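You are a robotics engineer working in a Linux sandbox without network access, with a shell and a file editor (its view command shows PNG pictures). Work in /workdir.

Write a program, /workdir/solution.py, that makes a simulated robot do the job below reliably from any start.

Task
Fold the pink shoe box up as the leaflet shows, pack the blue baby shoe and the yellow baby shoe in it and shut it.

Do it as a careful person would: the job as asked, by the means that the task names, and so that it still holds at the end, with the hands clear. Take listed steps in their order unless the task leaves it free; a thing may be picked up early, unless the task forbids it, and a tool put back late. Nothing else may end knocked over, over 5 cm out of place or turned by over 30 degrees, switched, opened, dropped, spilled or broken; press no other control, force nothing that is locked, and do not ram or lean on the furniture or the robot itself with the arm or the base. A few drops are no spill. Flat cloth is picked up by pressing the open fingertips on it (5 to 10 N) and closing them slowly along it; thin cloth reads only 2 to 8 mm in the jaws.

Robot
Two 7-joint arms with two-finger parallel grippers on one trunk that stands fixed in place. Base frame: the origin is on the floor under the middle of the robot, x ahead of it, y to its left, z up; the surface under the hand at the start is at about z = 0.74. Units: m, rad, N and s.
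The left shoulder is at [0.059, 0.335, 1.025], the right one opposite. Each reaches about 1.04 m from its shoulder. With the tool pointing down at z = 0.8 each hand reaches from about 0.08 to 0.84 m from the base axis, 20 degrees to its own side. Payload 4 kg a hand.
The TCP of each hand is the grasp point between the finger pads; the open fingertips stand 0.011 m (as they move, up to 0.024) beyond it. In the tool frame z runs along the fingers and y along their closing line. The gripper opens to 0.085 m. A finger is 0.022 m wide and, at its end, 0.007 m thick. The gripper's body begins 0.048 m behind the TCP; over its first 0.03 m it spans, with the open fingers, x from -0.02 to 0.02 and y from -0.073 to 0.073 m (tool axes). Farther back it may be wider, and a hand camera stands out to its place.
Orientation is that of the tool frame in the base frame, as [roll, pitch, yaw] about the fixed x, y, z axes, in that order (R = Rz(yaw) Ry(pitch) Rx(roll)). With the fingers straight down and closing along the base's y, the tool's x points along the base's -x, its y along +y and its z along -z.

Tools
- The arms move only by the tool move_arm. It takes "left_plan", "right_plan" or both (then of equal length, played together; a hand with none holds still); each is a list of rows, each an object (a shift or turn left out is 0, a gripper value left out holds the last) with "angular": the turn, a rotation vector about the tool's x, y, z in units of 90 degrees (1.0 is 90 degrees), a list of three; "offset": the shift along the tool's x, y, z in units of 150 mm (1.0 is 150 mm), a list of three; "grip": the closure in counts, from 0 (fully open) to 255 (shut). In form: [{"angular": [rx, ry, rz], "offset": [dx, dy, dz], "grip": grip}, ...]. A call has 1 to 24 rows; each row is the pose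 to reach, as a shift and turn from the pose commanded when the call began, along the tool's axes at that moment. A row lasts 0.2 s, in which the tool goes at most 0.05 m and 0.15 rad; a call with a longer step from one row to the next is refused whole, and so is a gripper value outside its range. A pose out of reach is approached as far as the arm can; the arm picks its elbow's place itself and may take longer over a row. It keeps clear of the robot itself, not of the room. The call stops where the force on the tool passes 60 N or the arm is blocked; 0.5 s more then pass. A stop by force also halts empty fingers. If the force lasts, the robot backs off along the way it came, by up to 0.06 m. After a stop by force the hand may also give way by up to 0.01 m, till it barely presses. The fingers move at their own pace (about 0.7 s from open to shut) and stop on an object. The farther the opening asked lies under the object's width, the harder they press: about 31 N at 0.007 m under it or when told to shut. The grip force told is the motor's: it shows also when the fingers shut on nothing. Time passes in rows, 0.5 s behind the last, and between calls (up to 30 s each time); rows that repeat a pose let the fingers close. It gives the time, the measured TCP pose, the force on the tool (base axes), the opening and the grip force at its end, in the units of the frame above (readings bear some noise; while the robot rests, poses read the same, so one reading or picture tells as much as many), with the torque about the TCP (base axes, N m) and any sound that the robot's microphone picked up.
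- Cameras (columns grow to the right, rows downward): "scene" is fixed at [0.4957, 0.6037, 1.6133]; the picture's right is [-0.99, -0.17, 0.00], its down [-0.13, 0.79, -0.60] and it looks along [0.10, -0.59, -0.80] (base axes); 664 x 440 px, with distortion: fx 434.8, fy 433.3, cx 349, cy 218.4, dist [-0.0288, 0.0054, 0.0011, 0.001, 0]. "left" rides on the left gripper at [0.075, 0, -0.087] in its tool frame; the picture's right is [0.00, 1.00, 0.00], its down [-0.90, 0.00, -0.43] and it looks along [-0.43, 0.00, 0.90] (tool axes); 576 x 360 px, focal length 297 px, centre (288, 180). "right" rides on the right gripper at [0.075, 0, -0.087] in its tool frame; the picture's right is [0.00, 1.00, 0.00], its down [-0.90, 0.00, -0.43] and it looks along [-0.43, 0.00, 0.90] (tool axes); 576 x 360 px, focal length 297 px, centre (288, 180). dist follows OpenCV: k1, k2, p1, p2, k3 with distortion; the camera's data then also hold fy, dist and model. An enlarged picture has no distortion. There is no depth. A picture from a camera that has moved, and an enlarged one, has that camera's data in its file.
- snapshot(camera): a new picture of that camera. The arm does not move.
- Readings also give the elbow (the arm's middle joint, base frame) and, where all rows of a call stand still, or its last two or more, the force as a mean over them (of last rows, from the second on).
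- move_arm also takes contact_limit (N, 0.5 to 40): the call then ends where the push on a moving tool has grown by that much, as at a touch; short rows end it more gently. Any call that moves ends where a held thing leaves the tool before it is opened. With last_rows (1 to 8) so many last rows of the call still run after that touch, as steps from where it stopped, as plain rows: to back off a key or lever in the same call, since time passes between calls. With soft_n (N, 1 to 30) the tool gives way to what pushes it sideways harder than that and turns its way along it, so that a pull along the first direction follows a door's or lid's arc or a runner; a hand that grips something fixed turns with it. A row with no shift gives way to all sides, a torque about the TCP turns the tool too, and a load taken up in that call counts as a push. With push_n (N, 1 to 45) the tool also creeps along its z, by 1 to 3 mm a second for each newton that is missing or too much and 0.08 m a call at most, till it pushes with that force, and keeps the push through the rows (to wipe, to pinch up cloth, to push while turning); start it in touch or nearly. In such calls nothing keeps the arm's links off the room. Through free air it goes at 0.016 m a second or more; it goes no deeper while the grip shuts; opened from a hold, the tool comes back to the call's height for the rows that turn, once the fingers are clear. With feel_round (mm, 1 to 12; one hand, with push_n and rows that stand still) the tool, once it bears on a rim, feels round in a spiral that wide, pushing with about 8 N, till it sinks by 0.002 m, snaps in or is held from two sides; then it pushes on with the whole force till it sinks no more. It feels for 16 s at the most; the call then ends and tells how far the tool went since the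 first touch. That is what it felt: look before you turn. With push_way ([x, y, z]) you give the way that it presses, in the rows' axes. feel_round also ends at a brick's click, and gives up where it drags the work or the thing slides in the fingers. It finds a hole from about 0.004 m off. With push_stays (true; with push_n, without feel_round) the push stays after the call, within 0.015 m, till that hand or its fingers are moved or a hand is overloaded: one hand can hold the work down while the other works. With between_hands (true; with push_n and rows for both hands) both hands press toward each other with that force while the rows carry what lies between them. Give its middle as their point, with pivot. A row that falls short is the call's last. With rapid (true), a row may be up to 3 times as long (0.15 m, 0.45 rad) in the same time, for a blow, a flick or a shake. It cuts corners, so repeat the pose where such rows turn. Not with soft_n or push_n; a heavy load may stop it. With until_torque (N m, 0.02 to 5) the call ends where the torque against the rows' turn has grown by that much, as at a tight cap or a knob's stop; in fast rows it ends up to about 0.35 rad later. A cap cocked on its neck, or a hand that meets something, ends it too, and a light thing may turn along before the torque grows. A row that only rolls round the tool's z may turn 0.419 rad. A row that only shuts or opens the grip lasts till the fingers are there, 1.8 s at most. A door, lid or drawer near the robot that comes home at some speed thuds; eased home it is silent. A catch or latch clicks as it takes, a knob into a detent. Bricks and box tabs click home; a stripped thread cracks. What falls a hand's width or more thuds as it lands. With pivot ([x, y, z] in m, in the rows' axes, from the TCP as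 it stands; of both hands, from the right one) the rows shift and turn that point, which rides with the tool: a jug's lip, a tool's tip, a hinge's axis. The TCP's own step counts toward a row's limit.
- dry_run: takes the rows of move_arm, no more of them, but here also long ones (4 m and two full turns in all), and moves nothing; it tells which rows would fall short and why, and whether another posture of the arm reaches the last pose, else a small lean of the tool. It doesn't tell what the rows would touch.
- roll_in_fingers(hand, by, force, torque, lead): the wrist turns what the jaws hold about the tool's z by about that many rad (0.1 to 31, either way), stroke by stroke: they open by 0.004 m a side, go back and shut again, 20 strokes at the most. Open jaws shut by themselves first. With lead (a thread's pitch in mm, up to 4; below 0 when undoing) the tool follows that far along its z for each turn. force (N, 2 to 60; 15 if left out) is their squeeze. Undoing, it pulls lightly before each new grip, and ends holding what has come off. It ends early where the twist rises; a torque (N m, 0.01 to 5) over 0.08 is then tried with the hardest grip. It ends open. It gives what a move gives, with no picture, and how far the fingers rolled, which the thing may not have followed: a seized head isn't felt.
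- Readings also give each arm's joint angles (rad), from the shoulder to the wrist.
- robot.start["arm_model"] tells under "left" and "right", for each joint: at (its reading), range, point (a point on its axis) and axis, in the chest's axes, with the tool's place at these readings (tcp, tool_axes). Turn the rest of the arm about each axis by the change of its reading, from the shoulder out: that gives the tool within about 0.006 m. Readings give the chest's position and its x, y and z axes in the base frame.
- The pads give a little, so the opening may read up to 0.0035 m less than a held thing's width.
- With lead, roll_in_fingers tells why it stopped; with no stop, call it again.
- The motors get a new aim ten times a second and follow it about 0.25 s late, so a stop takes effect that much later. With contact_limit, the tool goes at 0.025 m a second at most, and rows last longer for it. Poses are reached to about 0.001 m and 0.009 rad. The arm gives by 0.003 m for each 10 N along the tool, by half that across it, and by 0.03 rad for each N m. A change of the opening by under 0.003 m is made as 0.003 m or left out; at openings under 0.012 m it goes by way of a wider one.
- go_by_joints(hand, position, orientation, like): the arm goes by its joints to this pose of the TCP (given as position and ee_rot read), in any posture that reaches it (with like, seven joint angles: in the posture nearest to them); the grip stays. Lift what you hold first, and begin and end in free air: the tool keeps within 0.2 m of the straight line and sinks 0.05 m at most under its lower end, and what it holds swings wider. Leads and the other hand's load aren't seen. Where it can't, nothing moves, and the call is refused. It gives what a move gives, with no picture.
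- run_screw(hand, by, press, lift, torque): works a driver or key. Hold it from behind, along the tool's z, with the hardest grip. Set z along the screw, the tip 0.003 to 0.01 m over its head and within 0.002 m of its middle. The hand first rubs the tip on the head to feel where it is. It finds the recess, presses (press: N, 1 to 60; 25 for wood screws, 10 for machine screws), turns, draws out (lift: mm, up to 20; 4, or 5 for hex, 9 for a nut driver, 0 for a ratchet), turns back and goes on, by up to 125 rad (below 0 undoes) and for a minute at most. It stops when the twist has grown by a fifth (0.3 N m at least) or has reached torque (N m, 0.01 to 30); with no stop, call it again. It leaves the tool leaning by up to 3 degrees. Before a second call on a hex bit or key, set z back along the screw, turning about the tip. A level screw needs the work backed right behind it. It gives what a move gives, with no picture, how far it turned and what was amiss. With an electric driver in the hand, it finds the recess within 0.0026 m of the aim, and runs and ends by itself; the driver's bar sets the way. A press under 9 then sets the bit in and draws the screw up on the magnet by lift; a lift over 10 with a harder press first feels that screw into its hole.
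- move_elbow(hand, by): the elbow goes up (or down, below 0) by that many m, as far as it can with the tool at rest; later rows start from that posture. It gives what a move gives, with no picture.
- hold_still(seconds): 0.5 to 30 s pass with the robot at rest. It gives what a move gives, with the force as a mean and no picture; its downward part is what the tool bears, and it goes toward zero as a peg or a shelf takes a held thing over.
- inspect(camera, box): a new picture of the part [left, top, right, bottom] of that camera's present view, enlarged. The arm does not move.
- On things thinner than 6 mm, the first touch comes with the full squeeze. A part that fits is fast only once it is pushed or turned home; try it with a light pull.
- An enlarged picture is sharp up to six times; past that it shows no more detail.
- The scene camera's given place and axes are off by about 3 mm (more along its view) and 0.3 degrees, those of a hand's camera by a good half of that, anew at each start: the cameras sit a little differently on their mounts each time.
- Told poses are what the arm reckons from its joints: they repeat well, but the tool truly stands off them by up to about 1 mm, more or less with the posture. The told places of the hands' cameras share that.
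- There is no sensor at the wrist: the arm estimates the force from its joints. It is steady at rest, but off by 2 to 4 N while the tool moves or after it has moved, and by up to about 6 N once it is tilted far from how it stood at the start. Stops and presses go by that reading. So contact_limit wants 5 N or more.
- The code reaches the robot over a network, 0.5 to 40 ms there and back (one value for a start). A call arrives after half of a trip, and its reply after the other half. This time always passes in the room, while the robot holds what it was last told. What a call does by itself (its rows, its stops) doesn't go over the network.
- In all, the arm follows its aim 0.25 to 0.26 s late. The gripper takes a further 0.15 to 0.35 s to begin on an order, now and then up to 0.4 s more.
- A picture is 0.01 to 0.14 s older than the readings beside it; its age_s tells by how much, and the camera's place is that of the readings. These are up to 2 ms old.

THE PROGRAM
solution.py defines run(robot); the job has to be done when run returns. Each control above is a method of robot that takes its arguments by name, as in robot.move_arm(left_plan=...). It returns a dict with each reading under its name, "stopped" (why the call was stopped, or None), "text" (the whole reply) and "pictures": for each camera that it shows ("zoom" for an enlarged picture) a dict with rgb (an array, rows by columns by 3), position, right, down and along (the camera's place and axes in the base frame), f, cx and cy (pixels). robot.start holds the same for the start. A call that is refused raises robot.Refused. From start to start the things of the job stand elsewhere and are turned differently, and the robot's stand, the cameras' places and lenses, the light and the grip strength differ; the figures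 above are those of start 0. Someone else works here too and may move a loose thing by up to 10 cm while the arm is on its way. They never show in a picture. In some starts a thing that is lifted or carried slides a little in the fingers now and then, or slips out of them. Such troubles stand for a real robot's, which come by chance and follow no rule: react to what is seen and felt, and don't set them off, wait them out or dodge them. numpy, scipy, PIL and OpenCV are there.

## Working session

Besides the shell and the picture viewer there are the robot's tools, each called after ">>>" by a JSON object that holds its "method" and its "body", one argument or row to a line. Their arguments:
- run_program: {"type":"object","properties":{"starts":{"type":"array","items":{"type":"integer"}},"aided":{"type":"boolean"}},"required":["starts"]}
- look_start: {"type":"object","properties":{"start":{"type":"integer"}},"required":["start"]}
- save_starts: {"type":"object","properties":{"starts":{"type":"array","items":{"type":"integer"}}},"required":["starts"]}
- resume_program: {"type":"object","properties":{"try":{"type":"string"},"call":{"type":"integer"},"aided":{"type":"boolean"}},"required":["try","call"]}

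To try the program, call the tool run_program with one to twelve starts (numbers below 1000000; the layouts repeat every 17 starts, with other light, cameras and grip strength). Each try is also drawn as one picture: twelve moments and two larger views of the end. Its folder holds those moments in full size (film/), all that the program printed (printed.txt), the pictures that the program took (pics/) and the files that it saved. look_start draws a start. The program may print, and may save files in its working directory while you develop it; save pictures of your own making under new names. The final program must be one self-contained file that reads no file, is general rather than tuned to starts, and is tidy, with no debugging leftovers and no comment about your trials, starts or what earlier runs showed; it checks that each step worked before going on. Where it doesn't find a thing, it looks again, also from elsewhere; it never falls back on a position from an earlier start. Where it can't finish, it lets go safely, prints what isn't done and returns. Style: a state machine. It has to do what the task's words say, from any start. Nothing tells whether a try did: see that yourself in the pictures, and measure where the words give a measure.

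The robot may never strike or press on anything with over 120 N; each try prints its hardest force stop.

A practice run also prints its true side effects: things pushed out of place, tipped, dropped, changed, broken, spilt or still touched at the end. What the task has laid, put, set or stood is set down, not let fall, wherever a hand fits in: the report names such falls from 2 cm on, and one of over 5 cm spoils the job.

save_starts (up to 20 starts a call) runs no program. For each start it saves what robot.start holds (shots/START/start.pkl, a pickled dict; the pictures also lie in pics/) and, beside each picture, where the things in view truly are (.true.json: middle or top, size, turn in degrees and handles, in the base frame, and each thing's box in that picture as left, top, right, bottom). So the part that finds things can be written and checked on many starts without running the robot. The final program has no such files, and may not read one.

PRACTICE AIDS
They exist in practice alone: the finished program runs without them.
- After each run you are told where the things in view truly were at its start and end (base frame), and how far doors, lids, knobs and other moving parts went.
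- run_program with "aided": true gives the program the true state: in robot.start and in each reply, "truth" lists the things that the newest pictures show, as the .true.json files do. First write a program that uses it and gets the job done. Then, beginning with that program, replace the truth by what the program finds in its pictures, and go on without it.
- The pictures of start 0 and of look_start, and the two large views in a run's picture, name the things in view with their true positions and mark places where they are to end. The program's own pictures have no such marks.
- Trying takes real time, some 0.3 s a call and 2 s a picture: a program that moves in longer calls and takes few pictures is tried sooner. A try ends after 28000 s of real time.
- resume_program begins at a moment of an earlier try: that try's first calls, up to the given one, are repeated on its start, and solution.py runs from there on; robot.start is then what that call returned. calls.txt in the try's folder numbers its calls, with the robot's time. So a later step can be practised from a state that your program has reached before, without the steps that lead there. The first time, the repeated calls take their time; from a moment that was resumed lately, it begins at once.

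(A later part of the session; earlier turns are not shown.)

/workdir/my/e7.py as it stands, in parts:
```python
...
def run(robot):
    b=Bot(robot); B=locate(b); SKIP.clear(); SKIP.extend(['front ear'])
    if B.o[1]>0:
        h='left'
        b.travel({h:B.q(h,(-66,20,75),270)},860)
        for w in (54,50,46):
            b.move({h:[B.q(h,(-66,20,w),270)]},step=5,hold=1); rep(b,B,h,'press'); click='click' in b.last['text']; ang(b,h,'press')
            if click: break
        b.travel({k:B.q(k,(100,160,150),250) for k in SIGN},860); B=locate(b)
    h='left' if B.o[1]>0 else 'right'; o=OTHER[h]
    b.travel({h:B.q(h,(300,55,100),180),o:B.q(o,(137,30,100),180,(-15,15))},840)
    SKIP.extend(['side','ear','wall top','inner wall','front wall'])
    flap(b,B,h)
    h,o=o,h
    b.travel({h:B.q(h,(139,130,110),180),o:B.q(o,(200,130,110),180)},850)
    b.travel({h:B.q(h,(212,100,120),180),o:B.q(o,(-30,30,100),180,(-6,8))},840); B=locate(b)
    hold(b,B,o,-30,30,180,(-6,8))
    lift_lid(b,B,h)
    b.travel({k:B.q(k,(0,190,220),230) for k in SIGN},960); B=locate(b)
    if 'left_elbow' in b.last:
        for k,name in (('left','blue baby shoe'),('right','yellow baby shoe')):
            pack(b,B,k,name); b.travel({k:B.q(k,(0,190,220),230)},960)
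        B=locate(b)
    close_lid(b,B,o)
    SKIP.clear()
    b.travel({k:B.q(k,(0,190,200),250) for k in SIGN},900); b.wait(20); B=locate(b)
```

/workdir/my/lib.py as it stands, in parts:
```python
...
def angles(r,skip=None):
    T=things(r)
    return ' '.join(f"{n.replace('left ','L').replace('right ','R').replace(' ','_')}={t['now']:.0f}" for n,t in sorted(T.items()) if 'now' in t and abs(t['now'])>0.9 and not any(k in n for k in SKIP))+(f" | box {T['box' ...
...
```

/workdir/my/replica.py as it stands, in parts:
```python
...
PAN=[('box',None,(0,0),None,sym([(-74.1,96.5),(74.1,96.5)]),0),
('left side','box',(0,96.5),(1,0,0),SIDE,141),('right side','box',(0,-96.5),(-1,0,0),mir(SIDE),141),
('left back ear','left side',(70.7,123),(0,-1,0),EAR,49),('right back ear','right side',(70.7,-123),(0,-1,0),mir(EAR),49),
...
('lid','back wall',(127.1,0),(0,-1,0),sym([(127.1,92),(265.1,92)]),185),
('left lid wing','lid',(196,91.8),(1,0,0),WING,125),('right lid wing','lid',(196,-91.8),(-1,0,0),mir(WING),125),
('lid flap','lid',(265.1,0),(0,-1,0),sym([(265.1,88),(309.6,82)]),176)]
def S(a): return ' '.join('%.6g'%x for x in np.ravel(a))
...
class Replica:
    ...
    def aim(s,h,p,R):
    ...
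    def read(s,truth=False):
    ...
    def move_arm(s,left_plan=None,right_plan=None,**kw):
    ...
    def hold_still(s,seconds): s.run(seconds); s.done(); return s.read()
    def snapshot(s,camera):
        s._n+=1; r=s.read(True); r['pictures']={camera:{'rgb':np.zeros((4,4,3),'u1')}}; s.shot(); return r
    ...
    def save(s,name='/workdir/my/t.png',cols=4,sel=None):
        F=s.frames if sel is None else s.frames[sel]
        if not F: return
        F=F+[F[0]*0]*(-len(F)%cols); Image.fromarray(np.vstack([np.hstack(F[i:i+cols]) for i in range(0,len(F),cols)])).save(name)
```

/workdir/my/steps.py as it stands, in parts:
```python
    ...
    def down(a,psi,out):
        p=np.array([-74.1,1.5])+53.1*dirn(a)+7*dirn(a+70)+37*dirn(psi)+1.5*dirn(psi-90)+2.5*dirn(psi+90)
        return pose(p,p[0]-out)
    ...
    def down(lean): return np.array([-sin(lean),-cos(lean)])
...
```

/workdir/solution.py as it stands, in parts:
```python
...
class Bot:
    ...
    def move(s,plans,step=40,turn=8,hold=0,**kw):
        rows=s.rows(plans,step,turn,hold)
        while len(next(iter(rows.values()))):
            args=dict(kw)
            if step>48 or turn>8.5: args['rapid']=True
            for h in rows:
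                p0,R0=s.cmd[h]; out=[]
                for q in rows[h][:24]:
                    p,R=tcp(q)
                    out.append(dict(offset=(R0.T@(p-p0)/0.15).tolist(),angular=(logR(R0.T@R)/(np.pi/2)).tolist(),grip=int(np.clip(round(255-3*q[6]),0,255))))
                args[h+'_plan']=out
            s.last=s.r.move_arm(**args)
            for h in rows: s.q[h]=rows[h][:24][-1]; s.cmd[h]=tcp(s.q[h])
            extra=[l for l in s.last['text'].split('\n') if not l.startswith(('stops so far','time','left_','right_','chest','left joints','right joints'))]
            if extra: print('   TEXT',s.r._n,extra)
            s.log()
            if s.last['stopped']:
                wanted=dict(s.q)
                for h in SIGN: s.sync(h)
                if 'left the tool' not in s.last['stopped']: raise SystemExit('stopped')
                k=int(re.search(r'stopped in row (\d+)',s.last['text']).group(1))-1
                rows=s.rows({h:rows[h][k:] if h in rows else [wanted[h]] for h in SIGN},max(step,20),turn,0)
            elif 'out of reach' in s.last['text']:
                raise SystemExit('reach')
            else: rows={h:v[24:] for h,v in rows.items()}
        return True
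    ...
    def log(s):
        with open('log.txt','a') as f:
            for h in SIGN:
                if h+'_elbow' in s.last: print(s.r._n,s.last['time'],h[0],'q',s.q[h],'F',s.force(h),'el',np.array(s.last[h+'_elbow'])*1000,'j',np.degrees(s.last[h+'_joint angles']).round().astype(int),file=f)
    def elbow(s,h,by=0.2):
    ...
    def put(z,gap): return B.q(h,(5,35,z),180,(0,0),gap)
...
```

View /workdir/my/t.png

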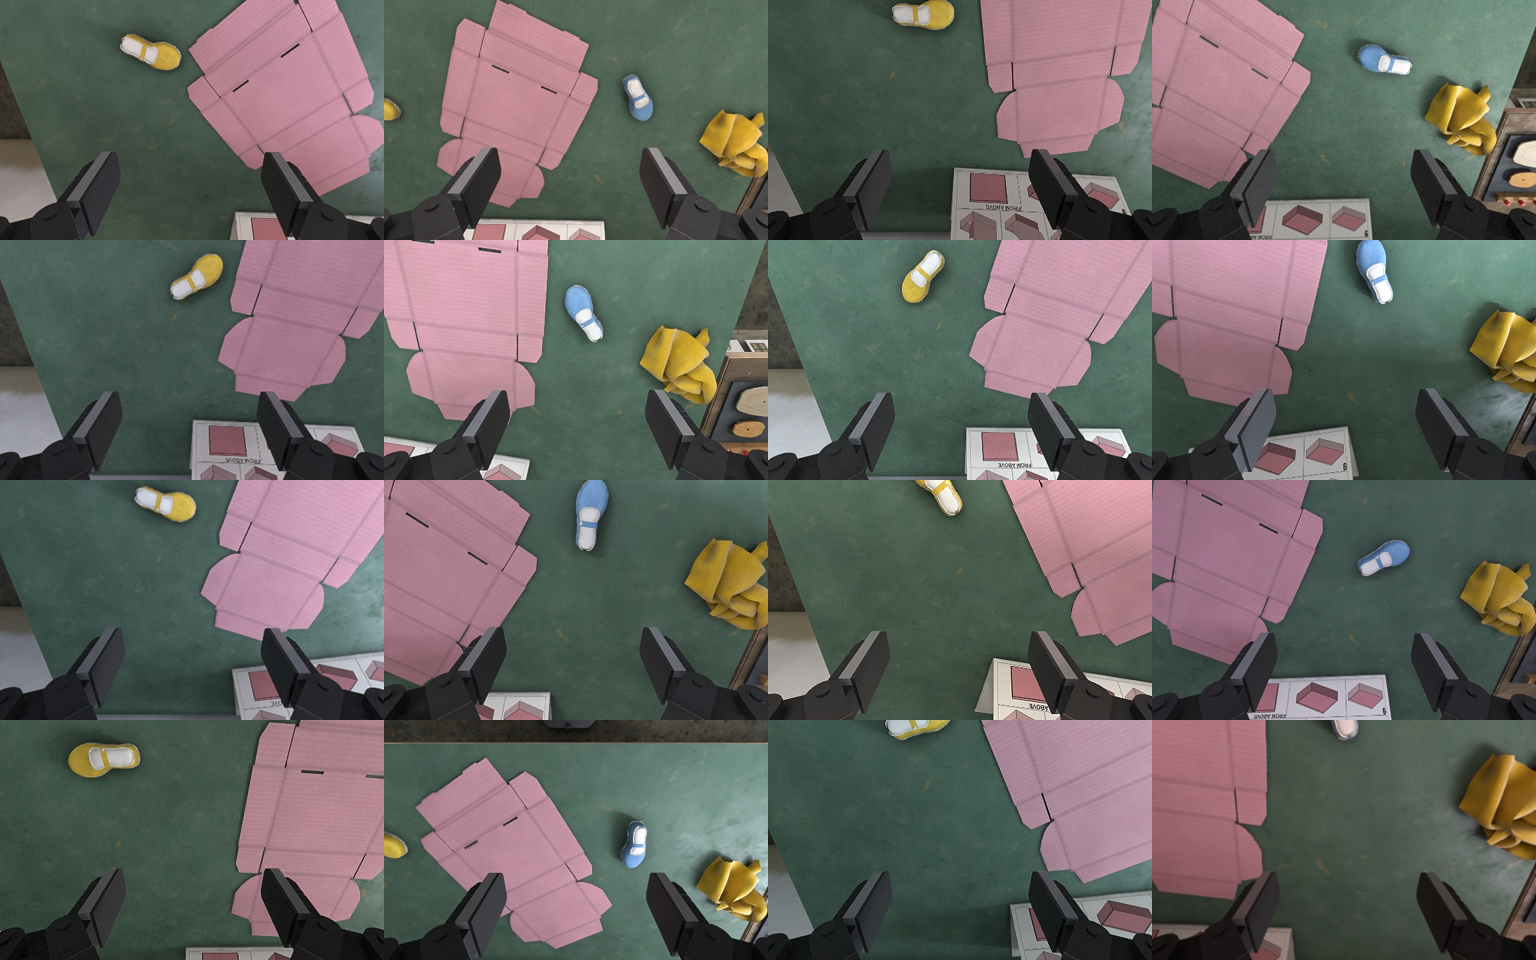

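```bash
mkdir -p /workdir/src && cd /workdir/src && cat > a_base.py <<'EOF'
"""Fold the pink shoe box, pack the two baby shoes in it and shut it.

Lengths are in mm and angles in degrees. The box frame has its origin on the
table under the middle of the box's floor: u runs toward the lid, v to the
left and w up. Paths are written for the left hand and mirrored for the right.

Card springs back, so each crease is bent well past the angle it is to keep.
"""
import re
from collections import Counter

import cv2
import numpy as np
from scipy.spatial.transform import Rotation

HANDS = ('left', 'right')
SIGN = {'left': 1, 'right': -1}
OTHER = {'left': 'right', 'right': 'left'}
TABLE_Z = 740.0
FINGER = 10.6  # half the width of a finger

# The blank: where its creases and edges lie while it is flat.
SKIN = 1.5  # half the thickness of the card
FLOOR_U, FLOOR_V, SIDE_U = 74.1, 96.5, 70.7
WALL, SIDE, RIDGE, INNER = 53.0, 53.5, 7.0, 50.6
LID, LID_V, WING, FLAP = 138.0, 91.8, 45.2, 44.5
FRONT_END = -(FLOOR_U + WALL + RIDGE + INNER)
LID_START = FLOOR_U + WALL
LID_END = LID_START + LID


class Trouble(Exception):
    """A step did not go as planned and has to be tried again."""


def sin(angle):
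    return np.sin(np.radians(angle))


def cos(angle):
    return np.cos(np.radians(angle))


def rotation(vector):
    return Rotation.from_rotvec(np.radians(vector)).as_matrix()


def wrap(angle, start=-180, period=360):
    return (angle - start) % period + start


class Frame:
    """A place on the table with a direction."""

    def __init__(self, x, y, yaw):
        self.origin = np.array([x, y, TABLE_Z])
        self.yaw = yaw
        self.axes = rotation([0, 0, yaw])

    def to_base(self, points):
        return np.asarray(points, float) @ self.axes.T + self.origin

    def to_local(self, points):
        return (np.asarray(points, float) - self.origin) @ self.axes

    def toward(self, other, share):
        x, y, _ = self.origin + share * (other.origin - self.origin)
        return Frame(x, y, self.yaw + share * (other.yaw - self.yaw))

    def distance(self, other):
        return np.linalg.norm(self.origin - other.origin)

    def pose(self, hand, tip, heading=180, lean=(0, 0), gap=0):
        """A hand's pose: fingertip x, y, z, heading, lean in x and y, gap.

        The heading is the side its camera is on, the lean the way its wrist
        is tipped, and the gap the opening of its fingers.
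        """
        mirror = np.array([1, SIGN[hand], 1])
        lean_x, lean_y, _ = self.axes @ (mirror * [*lean, 0])
        heading = 180 + SIGN[hand] * (heading - 180) + self.yaw
        return np.array([*self.to_base(mirror * tip), heading, lean_x, lean_y, gap])

    def shifted(self, pose, shift):
        return pose + [*(self.axes @ shift), 0, 0, 0, 0]


# ------------------------------------------------------------------- the arms

def finger_reach(gap):
    """How far the fingertips stand beyond the TCP."""
    return np.sqrt(57.15 ** 2 - (gap / 2 - 5) ** 2) - 32.93


def tool_frame(pose):
    axes = rotation([-pose[5], pose[4], 0]) @ rotation([0, 0, pose[3]]) @ np.diag([1, -1, -1])
    return pose[:3] - axes[:, 2] * finger_reach(pose[6]), axes


def raised(pose, height):
    return np.array([*pose[:2], max(pose[2], TABLE_Z + height), *pose[3:]])


class Arms:
    """Moves both hands through lists of poses and keeps their readings."""

    def __init__(self, robot):
        self.robot = robot
        self.reading = robot.start
        self.clicked = False
        self.aim = {}
        for hand in HANDS:
            self.aim[hand] = self.measured(hand, 180 + SIGN[hand] * 125, self.width(hand))

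    def width(self, hand):
        return np.clip(self.reading[hand + '_grip_width'] * 1000, 0, 85)

    def measured(self, hand, near_heading, gap):
        axes = Rotation.from_euler('xyz', self.reading[hand + '_ee_rot']).as_matrix()
        tip = np.array(self.reading[hand + '_position']) * 1000 + axes[:, 2] * finger_reach(gap)
        up = -axes[:, 2]
        spread = max(np.hypot(up[0], up[1]), 1e-9)
        lean = up[:2] / spread * np.degrees(np.arctan2(spread, up[2]))
        side = rotation([-lean[1], lean[0], 0]).T @ axes[:, 0]
        heading = wrap(np.degrees(np.arctan2(side[1], side[0])), near_heading - 180)
        return np.array([*tip, heading, *lean, gap])

    def actual(self, hand):
        return self.measured(hand, self.aim[hand][3], self.aim[hand][6])

    def give(self, hand):
        """How far the hand is pushed off the place it was sent to."""
        return (self.actual(hand) - self.aim[hand])[:3]

    def rows(self, paths, step, turn):
        """Cuts the paths into rows; the hands pass their n-th poses together."""
        rows = {hand: [] for hand in paths}
        here = {hand: self.aim[hand] for hand in paths}
        for index in range(max(map(len, paths.values()))):
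            there = {hand: path[min(index, len(path) - 1)] for hand, path in paths.items()}
            count = 1
            for hand in paths:
                change = there[hand] - here[hand]
                tipping = np.hypot(change[4], change[5])
                count = max(count, (np.linalg.norm(change[:3]) + 0.42 * tipping) / step,
                            1.1 * np.hypot(change[3], tipping) / turn)
            count = int(np.ceil(count - 1e-6))
            for hand in paths:
                rows[hand] += list(np.linspace(here[hand], there[hand], count + 1)[1:])
            here = there
        return rows

    def plan(self, hand, rows):
        start, start_axes = tool_frame(self.aim[hand])
        plan = []
        for pose in rows:
            place, axes = tool_frame(pose)
            turn = Rotation.from_matrix(start_axes.T @ axes).as_rotvec()
            plan.append({'offset': ((place - start) @ start_axes / 150).tolist(),
                         'angular': (turn / (np.pi / 2)).tolist(),
                         'grip': int(np.clip(round(255 - 3 * pose[6]), 0, 255))})
        return plan

    def move(self, paths, step=40, turn=8, touch=None, carrying=False):
        """Plays the paths at `step` mm and `turn` degrees a row at the most.

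        With `touch` (N) it ends at a contact and then returns True.
        """
        rows = self.rows(paths, step, turn)
        while all(rows.values()):
            options = {hand + '_plan': self.plan(hand, part[:24]) for hand, part in rows.items()}
            if step > 48 or turn > 8.5:
                options['rapid'] = True
            if touch:
                options['contact_limit'] = touch
            self.note(self.robot.move_arm(**options))
            wanted = dict(self.aim)
            self.aim.update({hand: part[:24][-1] for hand, part in rows.items()})
            stop, text = self.reading['stopped'], self.reading['text']
            if not stop and 'out of reach' not in text:
                rows = {hand: part[24:] for hand, part in rows.items()}
                continue
            self.aim = {hand: self.actual(hand) for hand in HANDS}
            if stop and 'left the tool' in stop and not carrying:
                done = int(re.search(r'stopped in row (\d+)', text).group(1)) - 1
                rest = {hand: rows[hand][done:] if hand in rows else [wanted[hand]] for hand in HANDS}
                rows = self.rows(rest, max(step, 20), turn)
            elif stop and touch and 'left the tool' not in stop:
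                return True
            else:
                raise Trouble(stop or 'a pose is out of reach')
        return False

    def travel(self, goals, height):
        """Takes the hands over their goals, no lower than `height` on the way."""
        if any(self.aim[hand][2] < TABLE_Z + height - 5 for hand in goals):
            self.move({hand: [raised(self.aim[hand], height)] for hand in goals})
        self.move({hand: [raised(goal, height)] for hand, goal in goals.items()}, step=70, turn=20)

    def wait(self, seconds):
        self.note(self.robot.hold_still(seconds=seconds))

    def note(self, reading):
        self.reading = reading
        self.clicked |= bool(re.search(r'heard:.*click', reading['text']))
EOF
cat > c_steps.py <<'EOF'


# ---------------------------------------------------------------- the folding

def back_and_up(angle):
    """The u, w direction of a front panel that is folded up by this angle."""
    return np.array([-cos(angle), sin(angle)])


def on_inner_wall(front, slope, along):
    """A point on the inner wall's outside; `slope` is the sum of the three folds."""
    ridge = min(front + 82, front + 0.85 * (slope - front))
    return ([-FLOOR_U, SKIN] + WALL * back_and_up(front) + RIDGE * back_and_up(ridge)
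            + (along - RIDGE) * back_and_up(slope) + SKIN * back_and_up(slope - 90))


def on_lid(back, slope, along, inward=0):
    """A u, w point beside the lid; `slope` is the sum of the two folds."""
    return np.array([FLOOR_U + WALL * cos(back) + along * cos(slope) - inward * sin(slope),
                     SKIN + WALL * sin(back) + along * sin(slope) + inward * cos(slope)])


class Folder:
    """The motions that work on the box, which stands at `box`."""

    def __init__(self, arms, box, confirm):
        self.arms = arms
        self.box = box
        self.confirm = confirm

    def approach(self, goals, height=100):
        """Hovers, makes sure that the box is still there, and goes down."""
        self.arms.travel(goals, height)
        self.confirm()
        self.arms.move({hand: [goal] for hand, goal in goals.items()})

    def hold_and_approach(self, hand, goal, spot, heading=180, lean=(0, 10), depth=9):
        """Brings a hand to its goal; the other one pins the card to the table."""
        holder = OTHER[hand]
        self.approach({hand: goal, holder: self.box.pose(holder, (*spot, 12), heading, lean)})
        held = self.box.pose(holder, (*spot, -depth), heading, lean)
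        self.arms.move({holder: [held]}, step=7)
        if not depth - 3 < self.arms.give(holder)[2] < depth + 8:
            raise Trouble('the holding hand is not on the card')
        return held

    def slide_to(self, goal, half_width, height):
        """Takes the card between the two hands and slides it to the goal."""
        def beside(frame, hand, out, w=height):
            return frame.pose(hand, (0, half_width + FINGER + out, w), 270, gap=70)

        start = self.box
        count = int(max(abs(goal.yaw - start.yaw) / 3, start.distance(goal) / 15)) + 1
        way = [start.toward(goal, share) for share in np.linspace(0, 1, count + 1)]
        self.approach({hand: beside(start, hand, 12, height + 15) for hand in HANDS})
        self.arms.move({hand: [beside(start, hand, out) for out in (12, -4, -4)] for hand in HANDS}, step=6)
        self.arms.move({hand: [beside(frame, hand, -4) for frame in way]
                        + [beside(goal, hand, out) for out in (-4, -1, 5)]
                        + [beside(goal, hand, 5, height + 20)] for hand in HANDS})

    def fold_over(self, hand, u, hinge, width, top, spot):
        """Prises a panel up by its edge, gets under it and lays it over to `top`."""
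        def edge(out, w, lean):
            tip = (u, hinge + out + FINGER * cos(lean), w - FINGER * sin(lean))
            return self.box.pose(hand, tip, 270, (0, lean))

        def arc(angle, radius, under, lean):
            return edge(radius * cos(angle) + under * sin(angle),
                        SKIN + radius * sin(angle) - under * cos(angle), lean)

        radius = width - 9
        self.hold_and_approach(hand, edge(width + 8, 10, 0), spot)
        prise = [arc(angle, radius, max(-0.2, 1.8 - angle / 5), 0) for angle in range(5, 61, 5)]
        self.arms.move({hand: [edge(width + 8, -0.5, 0), edge(radius, -0.5, 0)] + prise}, step=6)
        self.arms.move({hand: [arc(55, width + 4.5, 4, 0), edge(width + 6, 25, 12), edge(width + 6, 10.5, 25),
                               edge(width - 8, 10.5, 25), arc(40, radius, SKIN, 35)]}, step=12)
        over = [arc(angle, radius, SKIN, min(35, 73.5 - 0.35 * angle))
                for angle in [*range(50, top - 5, 12), top]]
        self.arms.move({hand: over}, step=12)
        self.arms.wait(5)
        self.arms.move({hand: over[-2:3:-2] + [arc(75, radius, 6, 35)]}, step=25)

    def fold_side(self, hand):
        self.fold_over(hand, -25, FLOOR_V, SIDE, 153, (30, 35))

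    def fold_wing(self, hand):
        self.fold_over(hand, 218, LID_V, WING, 165, (158, 40))

    def fold_ears(self, hand, ears):
        """Swings ears in, each lying loosely between the jaws.

        `ears` lists their ends of the side (-1 front, 1 back) and angles.
        """
        def around(end, angle, gap, w=21.5, push=0):
            tip = (end * (SIDE_U + 45 * cos(angle)), FLOOR_V + 0.4 - 45 * sin(angle) - push, w)
            return self.box.pose(hand, tip, 270 + end * (90 - angle), (0, 1), gap)

        for number, (end, angle) in enumerate(ears):
            start = around(end, angle + 4, 44)
            if number == 0:
                self.hold_and_approach(hand, raised(start, 75), (205, 60), 360, (8, 10), 5)
            else:
                self.arms.travel({hand: start}, 75)
            self.arms.move({hand: [start]})
            swing = [around(end, a, 7) for a in [angle + 6] * 4 + [*np.linspace(angle + 12, 150, 11), 150]]
            self.arms.move({hand: swing}, step=50, turn=20)
            self.arms.wait(3.5)
            back = [around(end, a, 7, push=push) for a, push in ((135, 0), (120, 1), (105, 2), (92, 2), (92, 2))]
            self.arms.move({hand: back + [around(end, 90, 24, push=2)] * 4 + [around(end, 90, 24, 76)]},
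                           step=50, turn=20)

    def roll_front(self, hand, v=32):
        """Raises the front wall and rolls its inner wall over the ears and down."""
        def face(point):
            return self.box.pose(hand, (point[0] - FINGER, v, point[1]))

        def hook(front, bend, lead, overlap):
            edge = on_inner_wall(front, front + bend, RIDGE + INNER)
            return face(edge - lead * back_and_up(front) + [1, -overlap])

        def carry(front, bend):
            return face(on_inner_wall(front, front + bend, 45) - 2 * back_and_up(front) + [1, 0])

        def straddle(point, gap):
            return self.box.pose(hand, (point[0] - gap / 2, v, point[1]), 270, gap=gap)

        def tuck(front, slope, outer_finger):
            point = ([-FLOOR_U, SKIN] + WALL * back_and_up(front) + RIDGE * back_and_up(front + 70)
                     + 37 * back_and_up(slope) + back_and_up(slope + 90))
            return straddle(point, point[0] - outer_finger)

        move, holder = self.arms.move, OTHER[hand]
        held = self.hold_and_approach(hand, face((FRONT_END - 10, 10)), (26, 27), 360, (28, 0), 11)
        braced = self.box.shifted(held, [-6, 0, 0])
        move({hand: [face((FRONT_END + ahead, -0.3)) for ahead in (-10, 0, 6)],
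              holder: [held, held, braced]}, step=5)
        move({hand: [face(on_inner_wall(0, bend, 55) + [lead - 2.5, -0.5])
                     for bend, lead in ((8, 7), (16, 9), (24, 10), (32, 10), (40, 9))]}, step=4)
        move({hand: [face((FRONT_END - 5, 28)), face((FRONT_END - 6, 0.5))], holder: [held]}, step=10)
        move({hand: [face((FRONT_END + 8, 0.5)), hook(5, 18, 7, 8), hook(10, 28, 6, 8), hook(16, 40, 5, 8)],
              holder: [braced]}, step=5)
        move({hand: [hook(22, 54, 4, 9), hook(26, 64, 4, 12)], holder: [braced, held]}, step=5)
        move({hand: [carry(*folds) for folds in ((32, 76), (40, 85), (50, 91), (60, 95), (70, 98), (80, 100))]},
             step=6)
        top = on_inner_wall(80, 180, 45) - [0, 2.5]
        move({hand: [straddle(top, 0)]})
        move({hand: [straddle(top, gap) for gap in np.linspace(8, top[0] + 104, 8)]}, step=5)
        move({hand: [tuck(80, 188, -104), tuck(80, 198, -102), tuck(80, 208, -96)]}, step=5)
        move({hand: [tuck(82, 215, -84), tuck(85, 225, -80), tuck(87, 235, -78)]}, step=5)
        move({hand: [tuck(88, 245, -77), tuck(89, 255, -76)]}, step=5)
        move({hand: [straddle((-69, 19), 0)] * 5}, step=6)

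    def lock_front(self, hand, v=35):
        """Pinches the doubled wall and presses on its ridge till the tabs click."""
        def pinch(gap, lean=20):
            return self.box.pose(hand, (-70, v, 21), 270, (0, lean), gap)

        def press(w, v=62):
            return self.box.pose(presser, (-69, v, w), 450, (0, 28))

        move, presser = self.arms.move, OTHER[hand]
        move({hand: [pinch(12, 0)] * 2,
              presser: [self.box.pose(presser, tip, 360, (28, 0)) for tip in ((35, 27, 30), (60, 40, 90))]})
        move({hand: [pinch(12)],
              presser: [self.box.pose(presser, (20, 110, 100), 450, (10, 28)), press(100, 110), press(72)]},
             step=60, turn=18)
        for attempt in range(4):
            move({hand: [pinch(0)] * 4})
            if attempt % 2:
                move({hand: [pinch(15)] * 4})
            move({presser: [press(64), press(54), press(54)]}, step=5)
            if attempt % 2:
                move({hand: [pinch(0)] * 4})
            move({hand: [pinch(15)] * 4})
            move({presser: [press(48)] * 8}, step=3)
            move({presser: [press(70)]}, step=10)
            if self.arms.clicked:
                break
        move({hand: [pinch(30)] * 3 + [self.box.shifted(pinch(30), [0, 20 * SIGN[hand], 80])],
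              presser: [press(80, 70)] * 3 + [press(120, 110)]}, step=20)

    def crease_flap(self, hand, top=104):
        """Bends the flap just so far that it stays springy and can hold the lid."""
        def edge(out, w, v):
            return self.box.pose(hand, (LID_END + out + FINGER, v, w), 180, (0, 6))

        def arc(angle, radius, under, v):
            return edge(radius * cos(angle) + under * sin(angle),
                        SKIN + radius * sin(angle) - under * cos(angle), v)

        def hook(angle):
            return edge(FLAP * cos(angle) + SKIN * sin(angle) - 2, FLAP * sin(angle) - 10.5, 60)

        move, holder, radius = self.arms.move, OTHER[hand], FLAP - 9
        held = self.hold_and_approach(hand, edge(FLAP + 8, 10, 30), (139, -15), 180, (-15, 8), 7)
        prise = [arc(angle, radius, max(-0.2, 1.8 - angle / 5), 30) for angle in range(5, 61, 5)]
        move({hand: [edge(out, -0.3, 30) for out in (FLAP + 8, FLAP, radius)] + prise,
              holder: [held, held, self.box.shifted(held, [6, 0, 0])]}, step=6)
        move({hand: [arc(55, FLAP + 4.5, 4, 30), edge(FLAP + 6, 25, 30), edge(FLAP + 6, 8, 60), edge(FLAP - 4, 8, 60)]
              + [hook(angle) for angle in (35, 50, 65, 80)] + [arc(top, 33, SKIN, 60)], holder: [held]}, step=10)
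        self.arms.wait(1)
        move({hand: [hook(70), hook(45), edge(38, 60, 60)]}, step=25)

    def raise_back(self, hand, top=84, lean=17):
        """Lifts the lid by a wing, which stands the back wall up."""
        def on_wing(back, gap, away=0):
            u, w = on_lid(back, back, 80 + away * sin(lean), 18 + away * cos(lean))
            return self.box.pose(hand, (u, LID_V - SKIN - 0.06 * away, w), 180, (lean - back, -4), gap)

        move = self.arms.move
        self.hold_and_approach(hand, on_wing(0, 36, 45), (-30, 30), 180, (-6, 8))
        move({hand: [on_wing(0, 36)] + [on_wing(0, 0)] * 5}, step=15)
        move({hand: [on_wing(back, 0) for back in np.linspace(0, top, 13)]}, step=25)
        self.arms.wait(4)
        move({hand: [on_wing(back, 0) for back in np.linspace(top, 44, 5)]
              + [on_wing(44, 36)] * 4 + [on_wing(44, 36, 50)]}, step=25)

    def shut_lid(self, hand, start, gap=84, v=38):
        """One hand swings the lid over; the other stops the box and tucks the flap in."""
        def across(lean):
            return np.array([cos(lean), -sin(lean)])

        def finger(point, lean, spin=0):
            half = gap / 2 + 3
            u, w = point + half * sin(spin) * across(lean)
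            return self.box.pose(hand, (u, v - half * cos(spin), w), 180 + spin, (lean, 0), gap)

        def behind(back, overlap, lean, clear=-1):
            corner = on_lid(back, back, LID, -SKIN)
            return finger(corner + (FINGER + clear) * across(lean) + overlap * across(lean + 90), lean)

        def push(slope, along, lean, spin=0):
            thickness = FINGER * cos(spin) + 3.5 * sin(spin)
            return finger(on_lid(90, slope, along, -SKIN) + thickness * across(lean), lean, spin)

        def clamp(ajar):
            return finger([FLOOR_U + SKIN, 42] - (gap + 3) * across(ajar + 8), ajar + 8, 90)

        def front(u, w, lean):
            return self.box.pose(helper, (u - FINGER * cos(lean), 0, w - FINGER * sin(lean)), 180, (-lean, 0), 76)

        def on_flap(ajar, bend, push_in=0):
            slope = 180 - ajar + bend
            point = on_lid(90, 180 - ajar, LID) + 26 * across(-slope) + SKIN * across(90 - slope)
            return front(*(point + push_in * across(ajar - 15)), 15)

        move, helper, wall = self.arms.move, OTHER[hand], -FLOOR_U - SKIN
        self.approach({helper: front(wall - 14, 40, 35), hand: behind(start, 22, -5, 24)}, 185)
        move({helper: [front(wall, 40, 35)], hand: [behind(start, 22, 0, 14)]}, step=10)
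        move({hand: [behind(*way) for way in np.linspace((start, 22, 0), (70, 15, 14), 5)]}, step=15)
        move({hand: [behind(80, 17, 18), push(92, 116, 22), push(98, 104, 26), push(104, 92, 30),
                     push(110, 84, 32), push(118, 82, 34)]}, step=15)
        move({hand: [push(118 + k, 82, 34, 15 * k) for k in range(1, 7)]}, step=25)
        move({hand: [push(134, 82, 34, 90), push(144, 82, 34, 90), clamp(26)]}, step=15)
        move({helper: [front(-112, 50, 35), front(-118, 100, 25), front(-105, 135, 15)]}, step=25)
        move({helper: [on_flap(26, bend, 0.15 * max(0, bend - 60))
                       for bend in (20, 40, 55, 65, 75, 85, 95, 102, 108)]}, step=8)
        move({hand: [clamp(ajar) for ajar in (22, 18, 14)],
              helper: [on_flap(ajar, 108, 7) for ajar in (23, 19, 15)]}, step=6)
        move({helper: [on_flap(15, 108, -8), front(-115, 70, 15)]}, step=10)
        move({hand: [clamp(8), clamp(4)]}, step=5)
        if self.arms.give(hand)[2] > 3.5:
            raise Trouble('the flap is not inside the front wall')
        move({hand: [clamp(0), clamp(-4)]}, step=5)
        self.arms.wait(8)
        move({hand: [self.box.shifted(clamp(-4), shift) for shift in ([3, 0, 9], [8, 0, 40])]}, step=6)
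EOF
```

```text
(no output)
```

```bash
cd /workdir/src && cat > dev_collect.py <<'EOF'


import pickle
np.set_printoptions(precision=1,suppress=True,linewidth=200)
def things(r):
    return {x['name'].replace('pink shoe box ','').replace('pink shoe box','box').replace('lid wing','wing').replace('lid flap','flap'):x for x in r}
def truebox(T):
    ds=[]
    for n,key,u,v in [('back wall','pivot',74.1,0),('front wall','pivot',-74.1,0),('left side','pivot',0,96.5),('right side','pivot',0,-96.5),('box','centre',0,0)]:
        if n in T: ds.append((u,v,*(np.array(T[n][key][:2])*1000)))
    if 'lid' in T and 'back wall' in T and abs(T['back wall']['now'])<1 and abs(T['lid']['now'])<1: ds.append((196.2,0,*(np.array(T['lid']['centre'][:2])*1000)))
    ds=np.array(ds); A=ds[:,:2]; B=ds[:,2:]; a=A-A.mean(0); b=B-B.mean(0)
    yaw=np.degrees(np.arctan2((a[:,0]*b[:,1]-a[:,1]*b[:,0]).sum(),(a*b).sum())) if len(ds)>1 else (T['box']['yaw']+180)%180-90
    return Frame(*(B.mean(0)-rotation([0,0,yaw])[:2,:2]@A.mean(0)),yaw)
def short(n): return ''.join(w[0] for w in n.split()).upper() if ' ' in n else n
class Dev:
    def __init__(s,robot):
        s.r=robot; s.arms=Arms(robot); s.k=0; s.prev={}; s.T={}
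        note=s.arms.note
        def logged(reading):
            note(reading)
            extra=[l for l in reading['text'].split('\n') if not l.startswith(('stops so far','time','left_','right_','chest','left joints','right joints'))]
            if extra: print('  TEXT',robot._n,extra)
        s.arms.note=logged
        mv=s.arms.move
        def move(*a,**k):
            try: return mv(*a,**k)
            finally:
                with open('log.txt','a') as f:
                    for h in HANDS:
                        R=s.arms.reading
                        print(robot._n,R['time'],h[0],'q',s.arms.aim[h],'give',s.arms.give(h),'w',round(s.arms.width(h),1),'F',np.array(R[h+'_force']),'el',(np.array(R.get(h+'_elbow',[0]))*1000).round(),'j',np.degrees(R.get(h+'_joint angles',[0])).round().astype(int),file=f)
        s.arms.move=move
    def look(s,tag,cams=HANDS,show=True):
        pics={}; T={}
        for c in cams:
            r=s.r.snapshot(camera=c); pics[c]=r['pictures'][c]; T.update(things(r['truth']))
        s.k+=1; pickle.dump(dict(pics=pics,truth=T,aim=dict(s.arms.aim)),open(f'v{s.k:02d}_{tag}.pkl','wb')); s.T.update(T)
        if show:
            B=truebox(T); now={n:t['now'] for n,t in T.items() if 'now' in t}
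            print(tag,'n',s.r._n,'t',s.arms.reading['time'],B.origin[:2],round(B.yaw,1),' '.join(f'{short(n)}={a:.0f}' for n,a in sorted(now.items()) if abs(a-s.prev.get(n,0))>1.5))
            s.prev.update(now); return B
    def survey(s,B,tag,u=0,height=205):
        s.arms.travel({h:B.pose(h,(u,130,height),180,(10,0)) for h in HANDS},120)
        B=s.look(tag); return B
    def work(s,B,tag): return Folder(s.arms,B,lambda:s.look('hover_'+tag,show=False))
    def shoe(s,h,name,put):
        arms=s.arms; t=s.T[name]; c=np.array(t['centre'])*1000
        heading=180+SIGN[h]*wrap(SIGN[h]*(t['yaw']-180),20,180)
        def at(w,gap): return np.array([c[0],c[1],TABLE_Z+w,heading,0,0,gap])
        arms.travel({h:at(120,80)},200); arms.move({h:[at(120,80)]}); s.look('shoe',[h],False)
        c=np.array(s.T[name]['centre'])*1000
        arms.move({h:[at(40,80)]}); print('touch',arms.move({h:[at(11,80)]},step=7,touch=12))
        arms.move({h:[at(9,45)]+[at(9,0)]*5},step=20); w=arms.width(h)
        heading2=put.yaw+180*round((heading-put.yaw)/180); grip=w-10
        def to(z,gap): return np.array([*put.origin[:2],TABLE_Z+z,heading2,0,0,gap])
        arms.move({h:[at(9,grip),at(95,grip),to(95,grip)]},step=35,turn=12,carrying=True); s.look('held',[h],False)
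        print('shoe',w,arms.width(h),'touch',arms.move({h:[to(12,grip)]},step=7,touch=10,carrying=True),arms.actual(h))
        p=arms.aim[h].copy(); p[6]=w+10
        arms.move({h:[p]*4+[raised(p,120)]},step=30)
def run(robot):
    d=Dev(robot); arms=d.arms; W=Frame(470,0,0)
    arms.travel({h:W.pose(h,(0,190,300),180,(15,0)) for h in HANDS},200)
    B=d.look('wide',HANDS+('scene',))
    ys=[d.T[n]['centre'][1]*1000 for n in ('blue baby shoe','yellow baby shoe')]
    G=Frame(387,np.clip(np.mean(ys),-30,30),0)
    d.work(B,'square').slide_to(G,150,-0.3)
    arms.travel({h:G.pose(h,(60,130,190),270,(0,25)) for h in HANDS},120); d.look('calib',show=False)
    B=d.survey(G,'flat')
    for h in HANDS: d.work(B,'side').fold_side(h); B=d.survey(G,'side')
    for h in HANDS: d.work(B,'ears').fold_ears(h,[(-1,-12),(1,-12)]); B=d.survey(G,'ears')
    h='left' if G.origin[1]>=0 else 'right'; o=OTHER[h]
    f=d.work(B,'front'); f.roll_front(h); f.lock_front(h); B=d.survey(G,'front',60)
    for k in HANDS: d.work(B,'wing').fold_wing(k); B=d.survey(G,'wing',100)
    d.work(B,'flap').crease_flap(h); B=d.survey(G,'flap',100)
    d.work(B,'raise').raise_back(h); B=d.survey(G,'raised',20,230)
    for k,name in zip(HANDS,('blue baby shoe','yellow baby shoe')):
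        d.shoe(k,name,Frame(*B.to_base([0,40*SIGN[k],0])[:2],B.yaw)); B=d.survey(G,'packed',20,230)
        print(name,B.to_local(np.array(d.T[name]['centre'])*1000),d.T[name]['yaw'])
    d.work(B,'shut').shut_lid(h,33); B=d.survey(G,'shut')
EOF
cat a_base.py c_steps.py dev_collect.py > ../solution.py
cat > ../my/rr2.py <<'EOF'
import sys,os,time; sys.path.insert(0,'/workdir/my')
from replica import Replica
os.makedirs('/tmp/rr',exist_ok=True)
src=''.join(open('/workdir/src/'+f).read() for f in ['a_base.py','c_steps.py','dev_collect.py']+sys.argv[1:2])
os.chdir('/tmp/rr'); G={}; exec(compile(src,'x','exec'),G)
r=Replica(**G.get('REPLICA',{}))
for k,v in G.get('VIEW',{}).items(): setattr(r,k,v)
t=time.time()
try: G['run'](r)
finally: r.save(); print('real',round(time.time()-t),'sim',round(r.d.time))
EOF
cat > r1.py <<'EOF'
REPLICA=dict(o=(530,-22),yaw=-35)
Dev.shoe=lambda *a:None
_look=Dev.look
def look(s,tag,cams=HANDS,show=True):
    s.T.update({'blue baby shoe':dict(centre=[0.4,0.3,0.75],yaw=0),'yellow baby shoe':dict(centre=[0.4,-0.36,0.75],yaw=0)})
    if show: return _look(s,tag,['left'],show)
Dev.look=look
VIEW=dict(views=[(200,35)],centre=(-110,-60,50),scale=0.8)
EOF
python3 ../my/rr2.py r1.py
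```

```text
wide n 2 t 0.7 [530. -22.] -35.0 
flat n 10 t 13.2 [387.3 -30. ] 0.0 
side n 21 t 35.9 [387.  -33.7] 0.8 LBE=-5 LFE=-4 LS=82
side n 32 t 58.6 [386.9 -29.3] -0.1 RBE=-4 RFE=-3 RS=81
ears n 47 t 90.4 [387.  -28.8] -0.2 LBE=85 LFE=84
ears n 62 t 122.2 [387.  -29.1] -0.2 RBE=85 RFE=85
     . 72 NEAR left pod/right outerp:13
     . 73 NEAR left pod/right outerp:26
     . 75 NEAR left pod/right outerp:30
   [click]
     . 80 Rinnerp>inner wall:1
     . 81 Rinnerp>inner wall:1
     . 85 Rinnerp>inner wall:1
     . 93 Rinnerp>inner wall:1
     . 94 Rinnerp>inner wall:0
     . 97 Rinnerp>inner wall:0
front n 107 t 199.2 [388.1 -29. ] -0.1 FW=90 IW=90 LFE=90 LS=90 RFE=90 RS=90 WT=90
wing n 118 t 222.1 [388.6 -29.2] -0.9 LW=95
wing n 129 t 245.2 [388.9 -29. ] -0.1 RW=95
flap n 139 t 262.0 [385. -27.] -0.9 flap=49
     . 143 Rpadp>right lid wing:36
     . 144 Rpadp>right lid wing:38 Rpadm>right lid wing:36
     . 145 Rpadp>right lid wing:35
     . 146 Rpadp>right lid wing:36 Rpadm>right lid wing:35
raised n 149 t 280.8 [384.8 -27.1] -0.6 BW=41 LBE=87 RBE=87
packed n 151 t 281.5 [384.8 -27.1] -0.6 
blue baby shoe [ 12.  327.3  10. ] 0
packed n 153 t 282.2 [384.8 -27.1] -0.6 
yellow baby shoe [  18.6 -332.7   10. ] 0
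     . 157 Rinnerp>lid flap:0 Rinnerm>lid flap:0
     . 170 NEAR left pod/right cam:26 NEAR left outerm/right cam:28
shut n 171 t 320.4 [385.2 -26.9] -1.1 BW=87 flap=83 LBE=89 lid=95 RBE=89
real 47 sim 320
```

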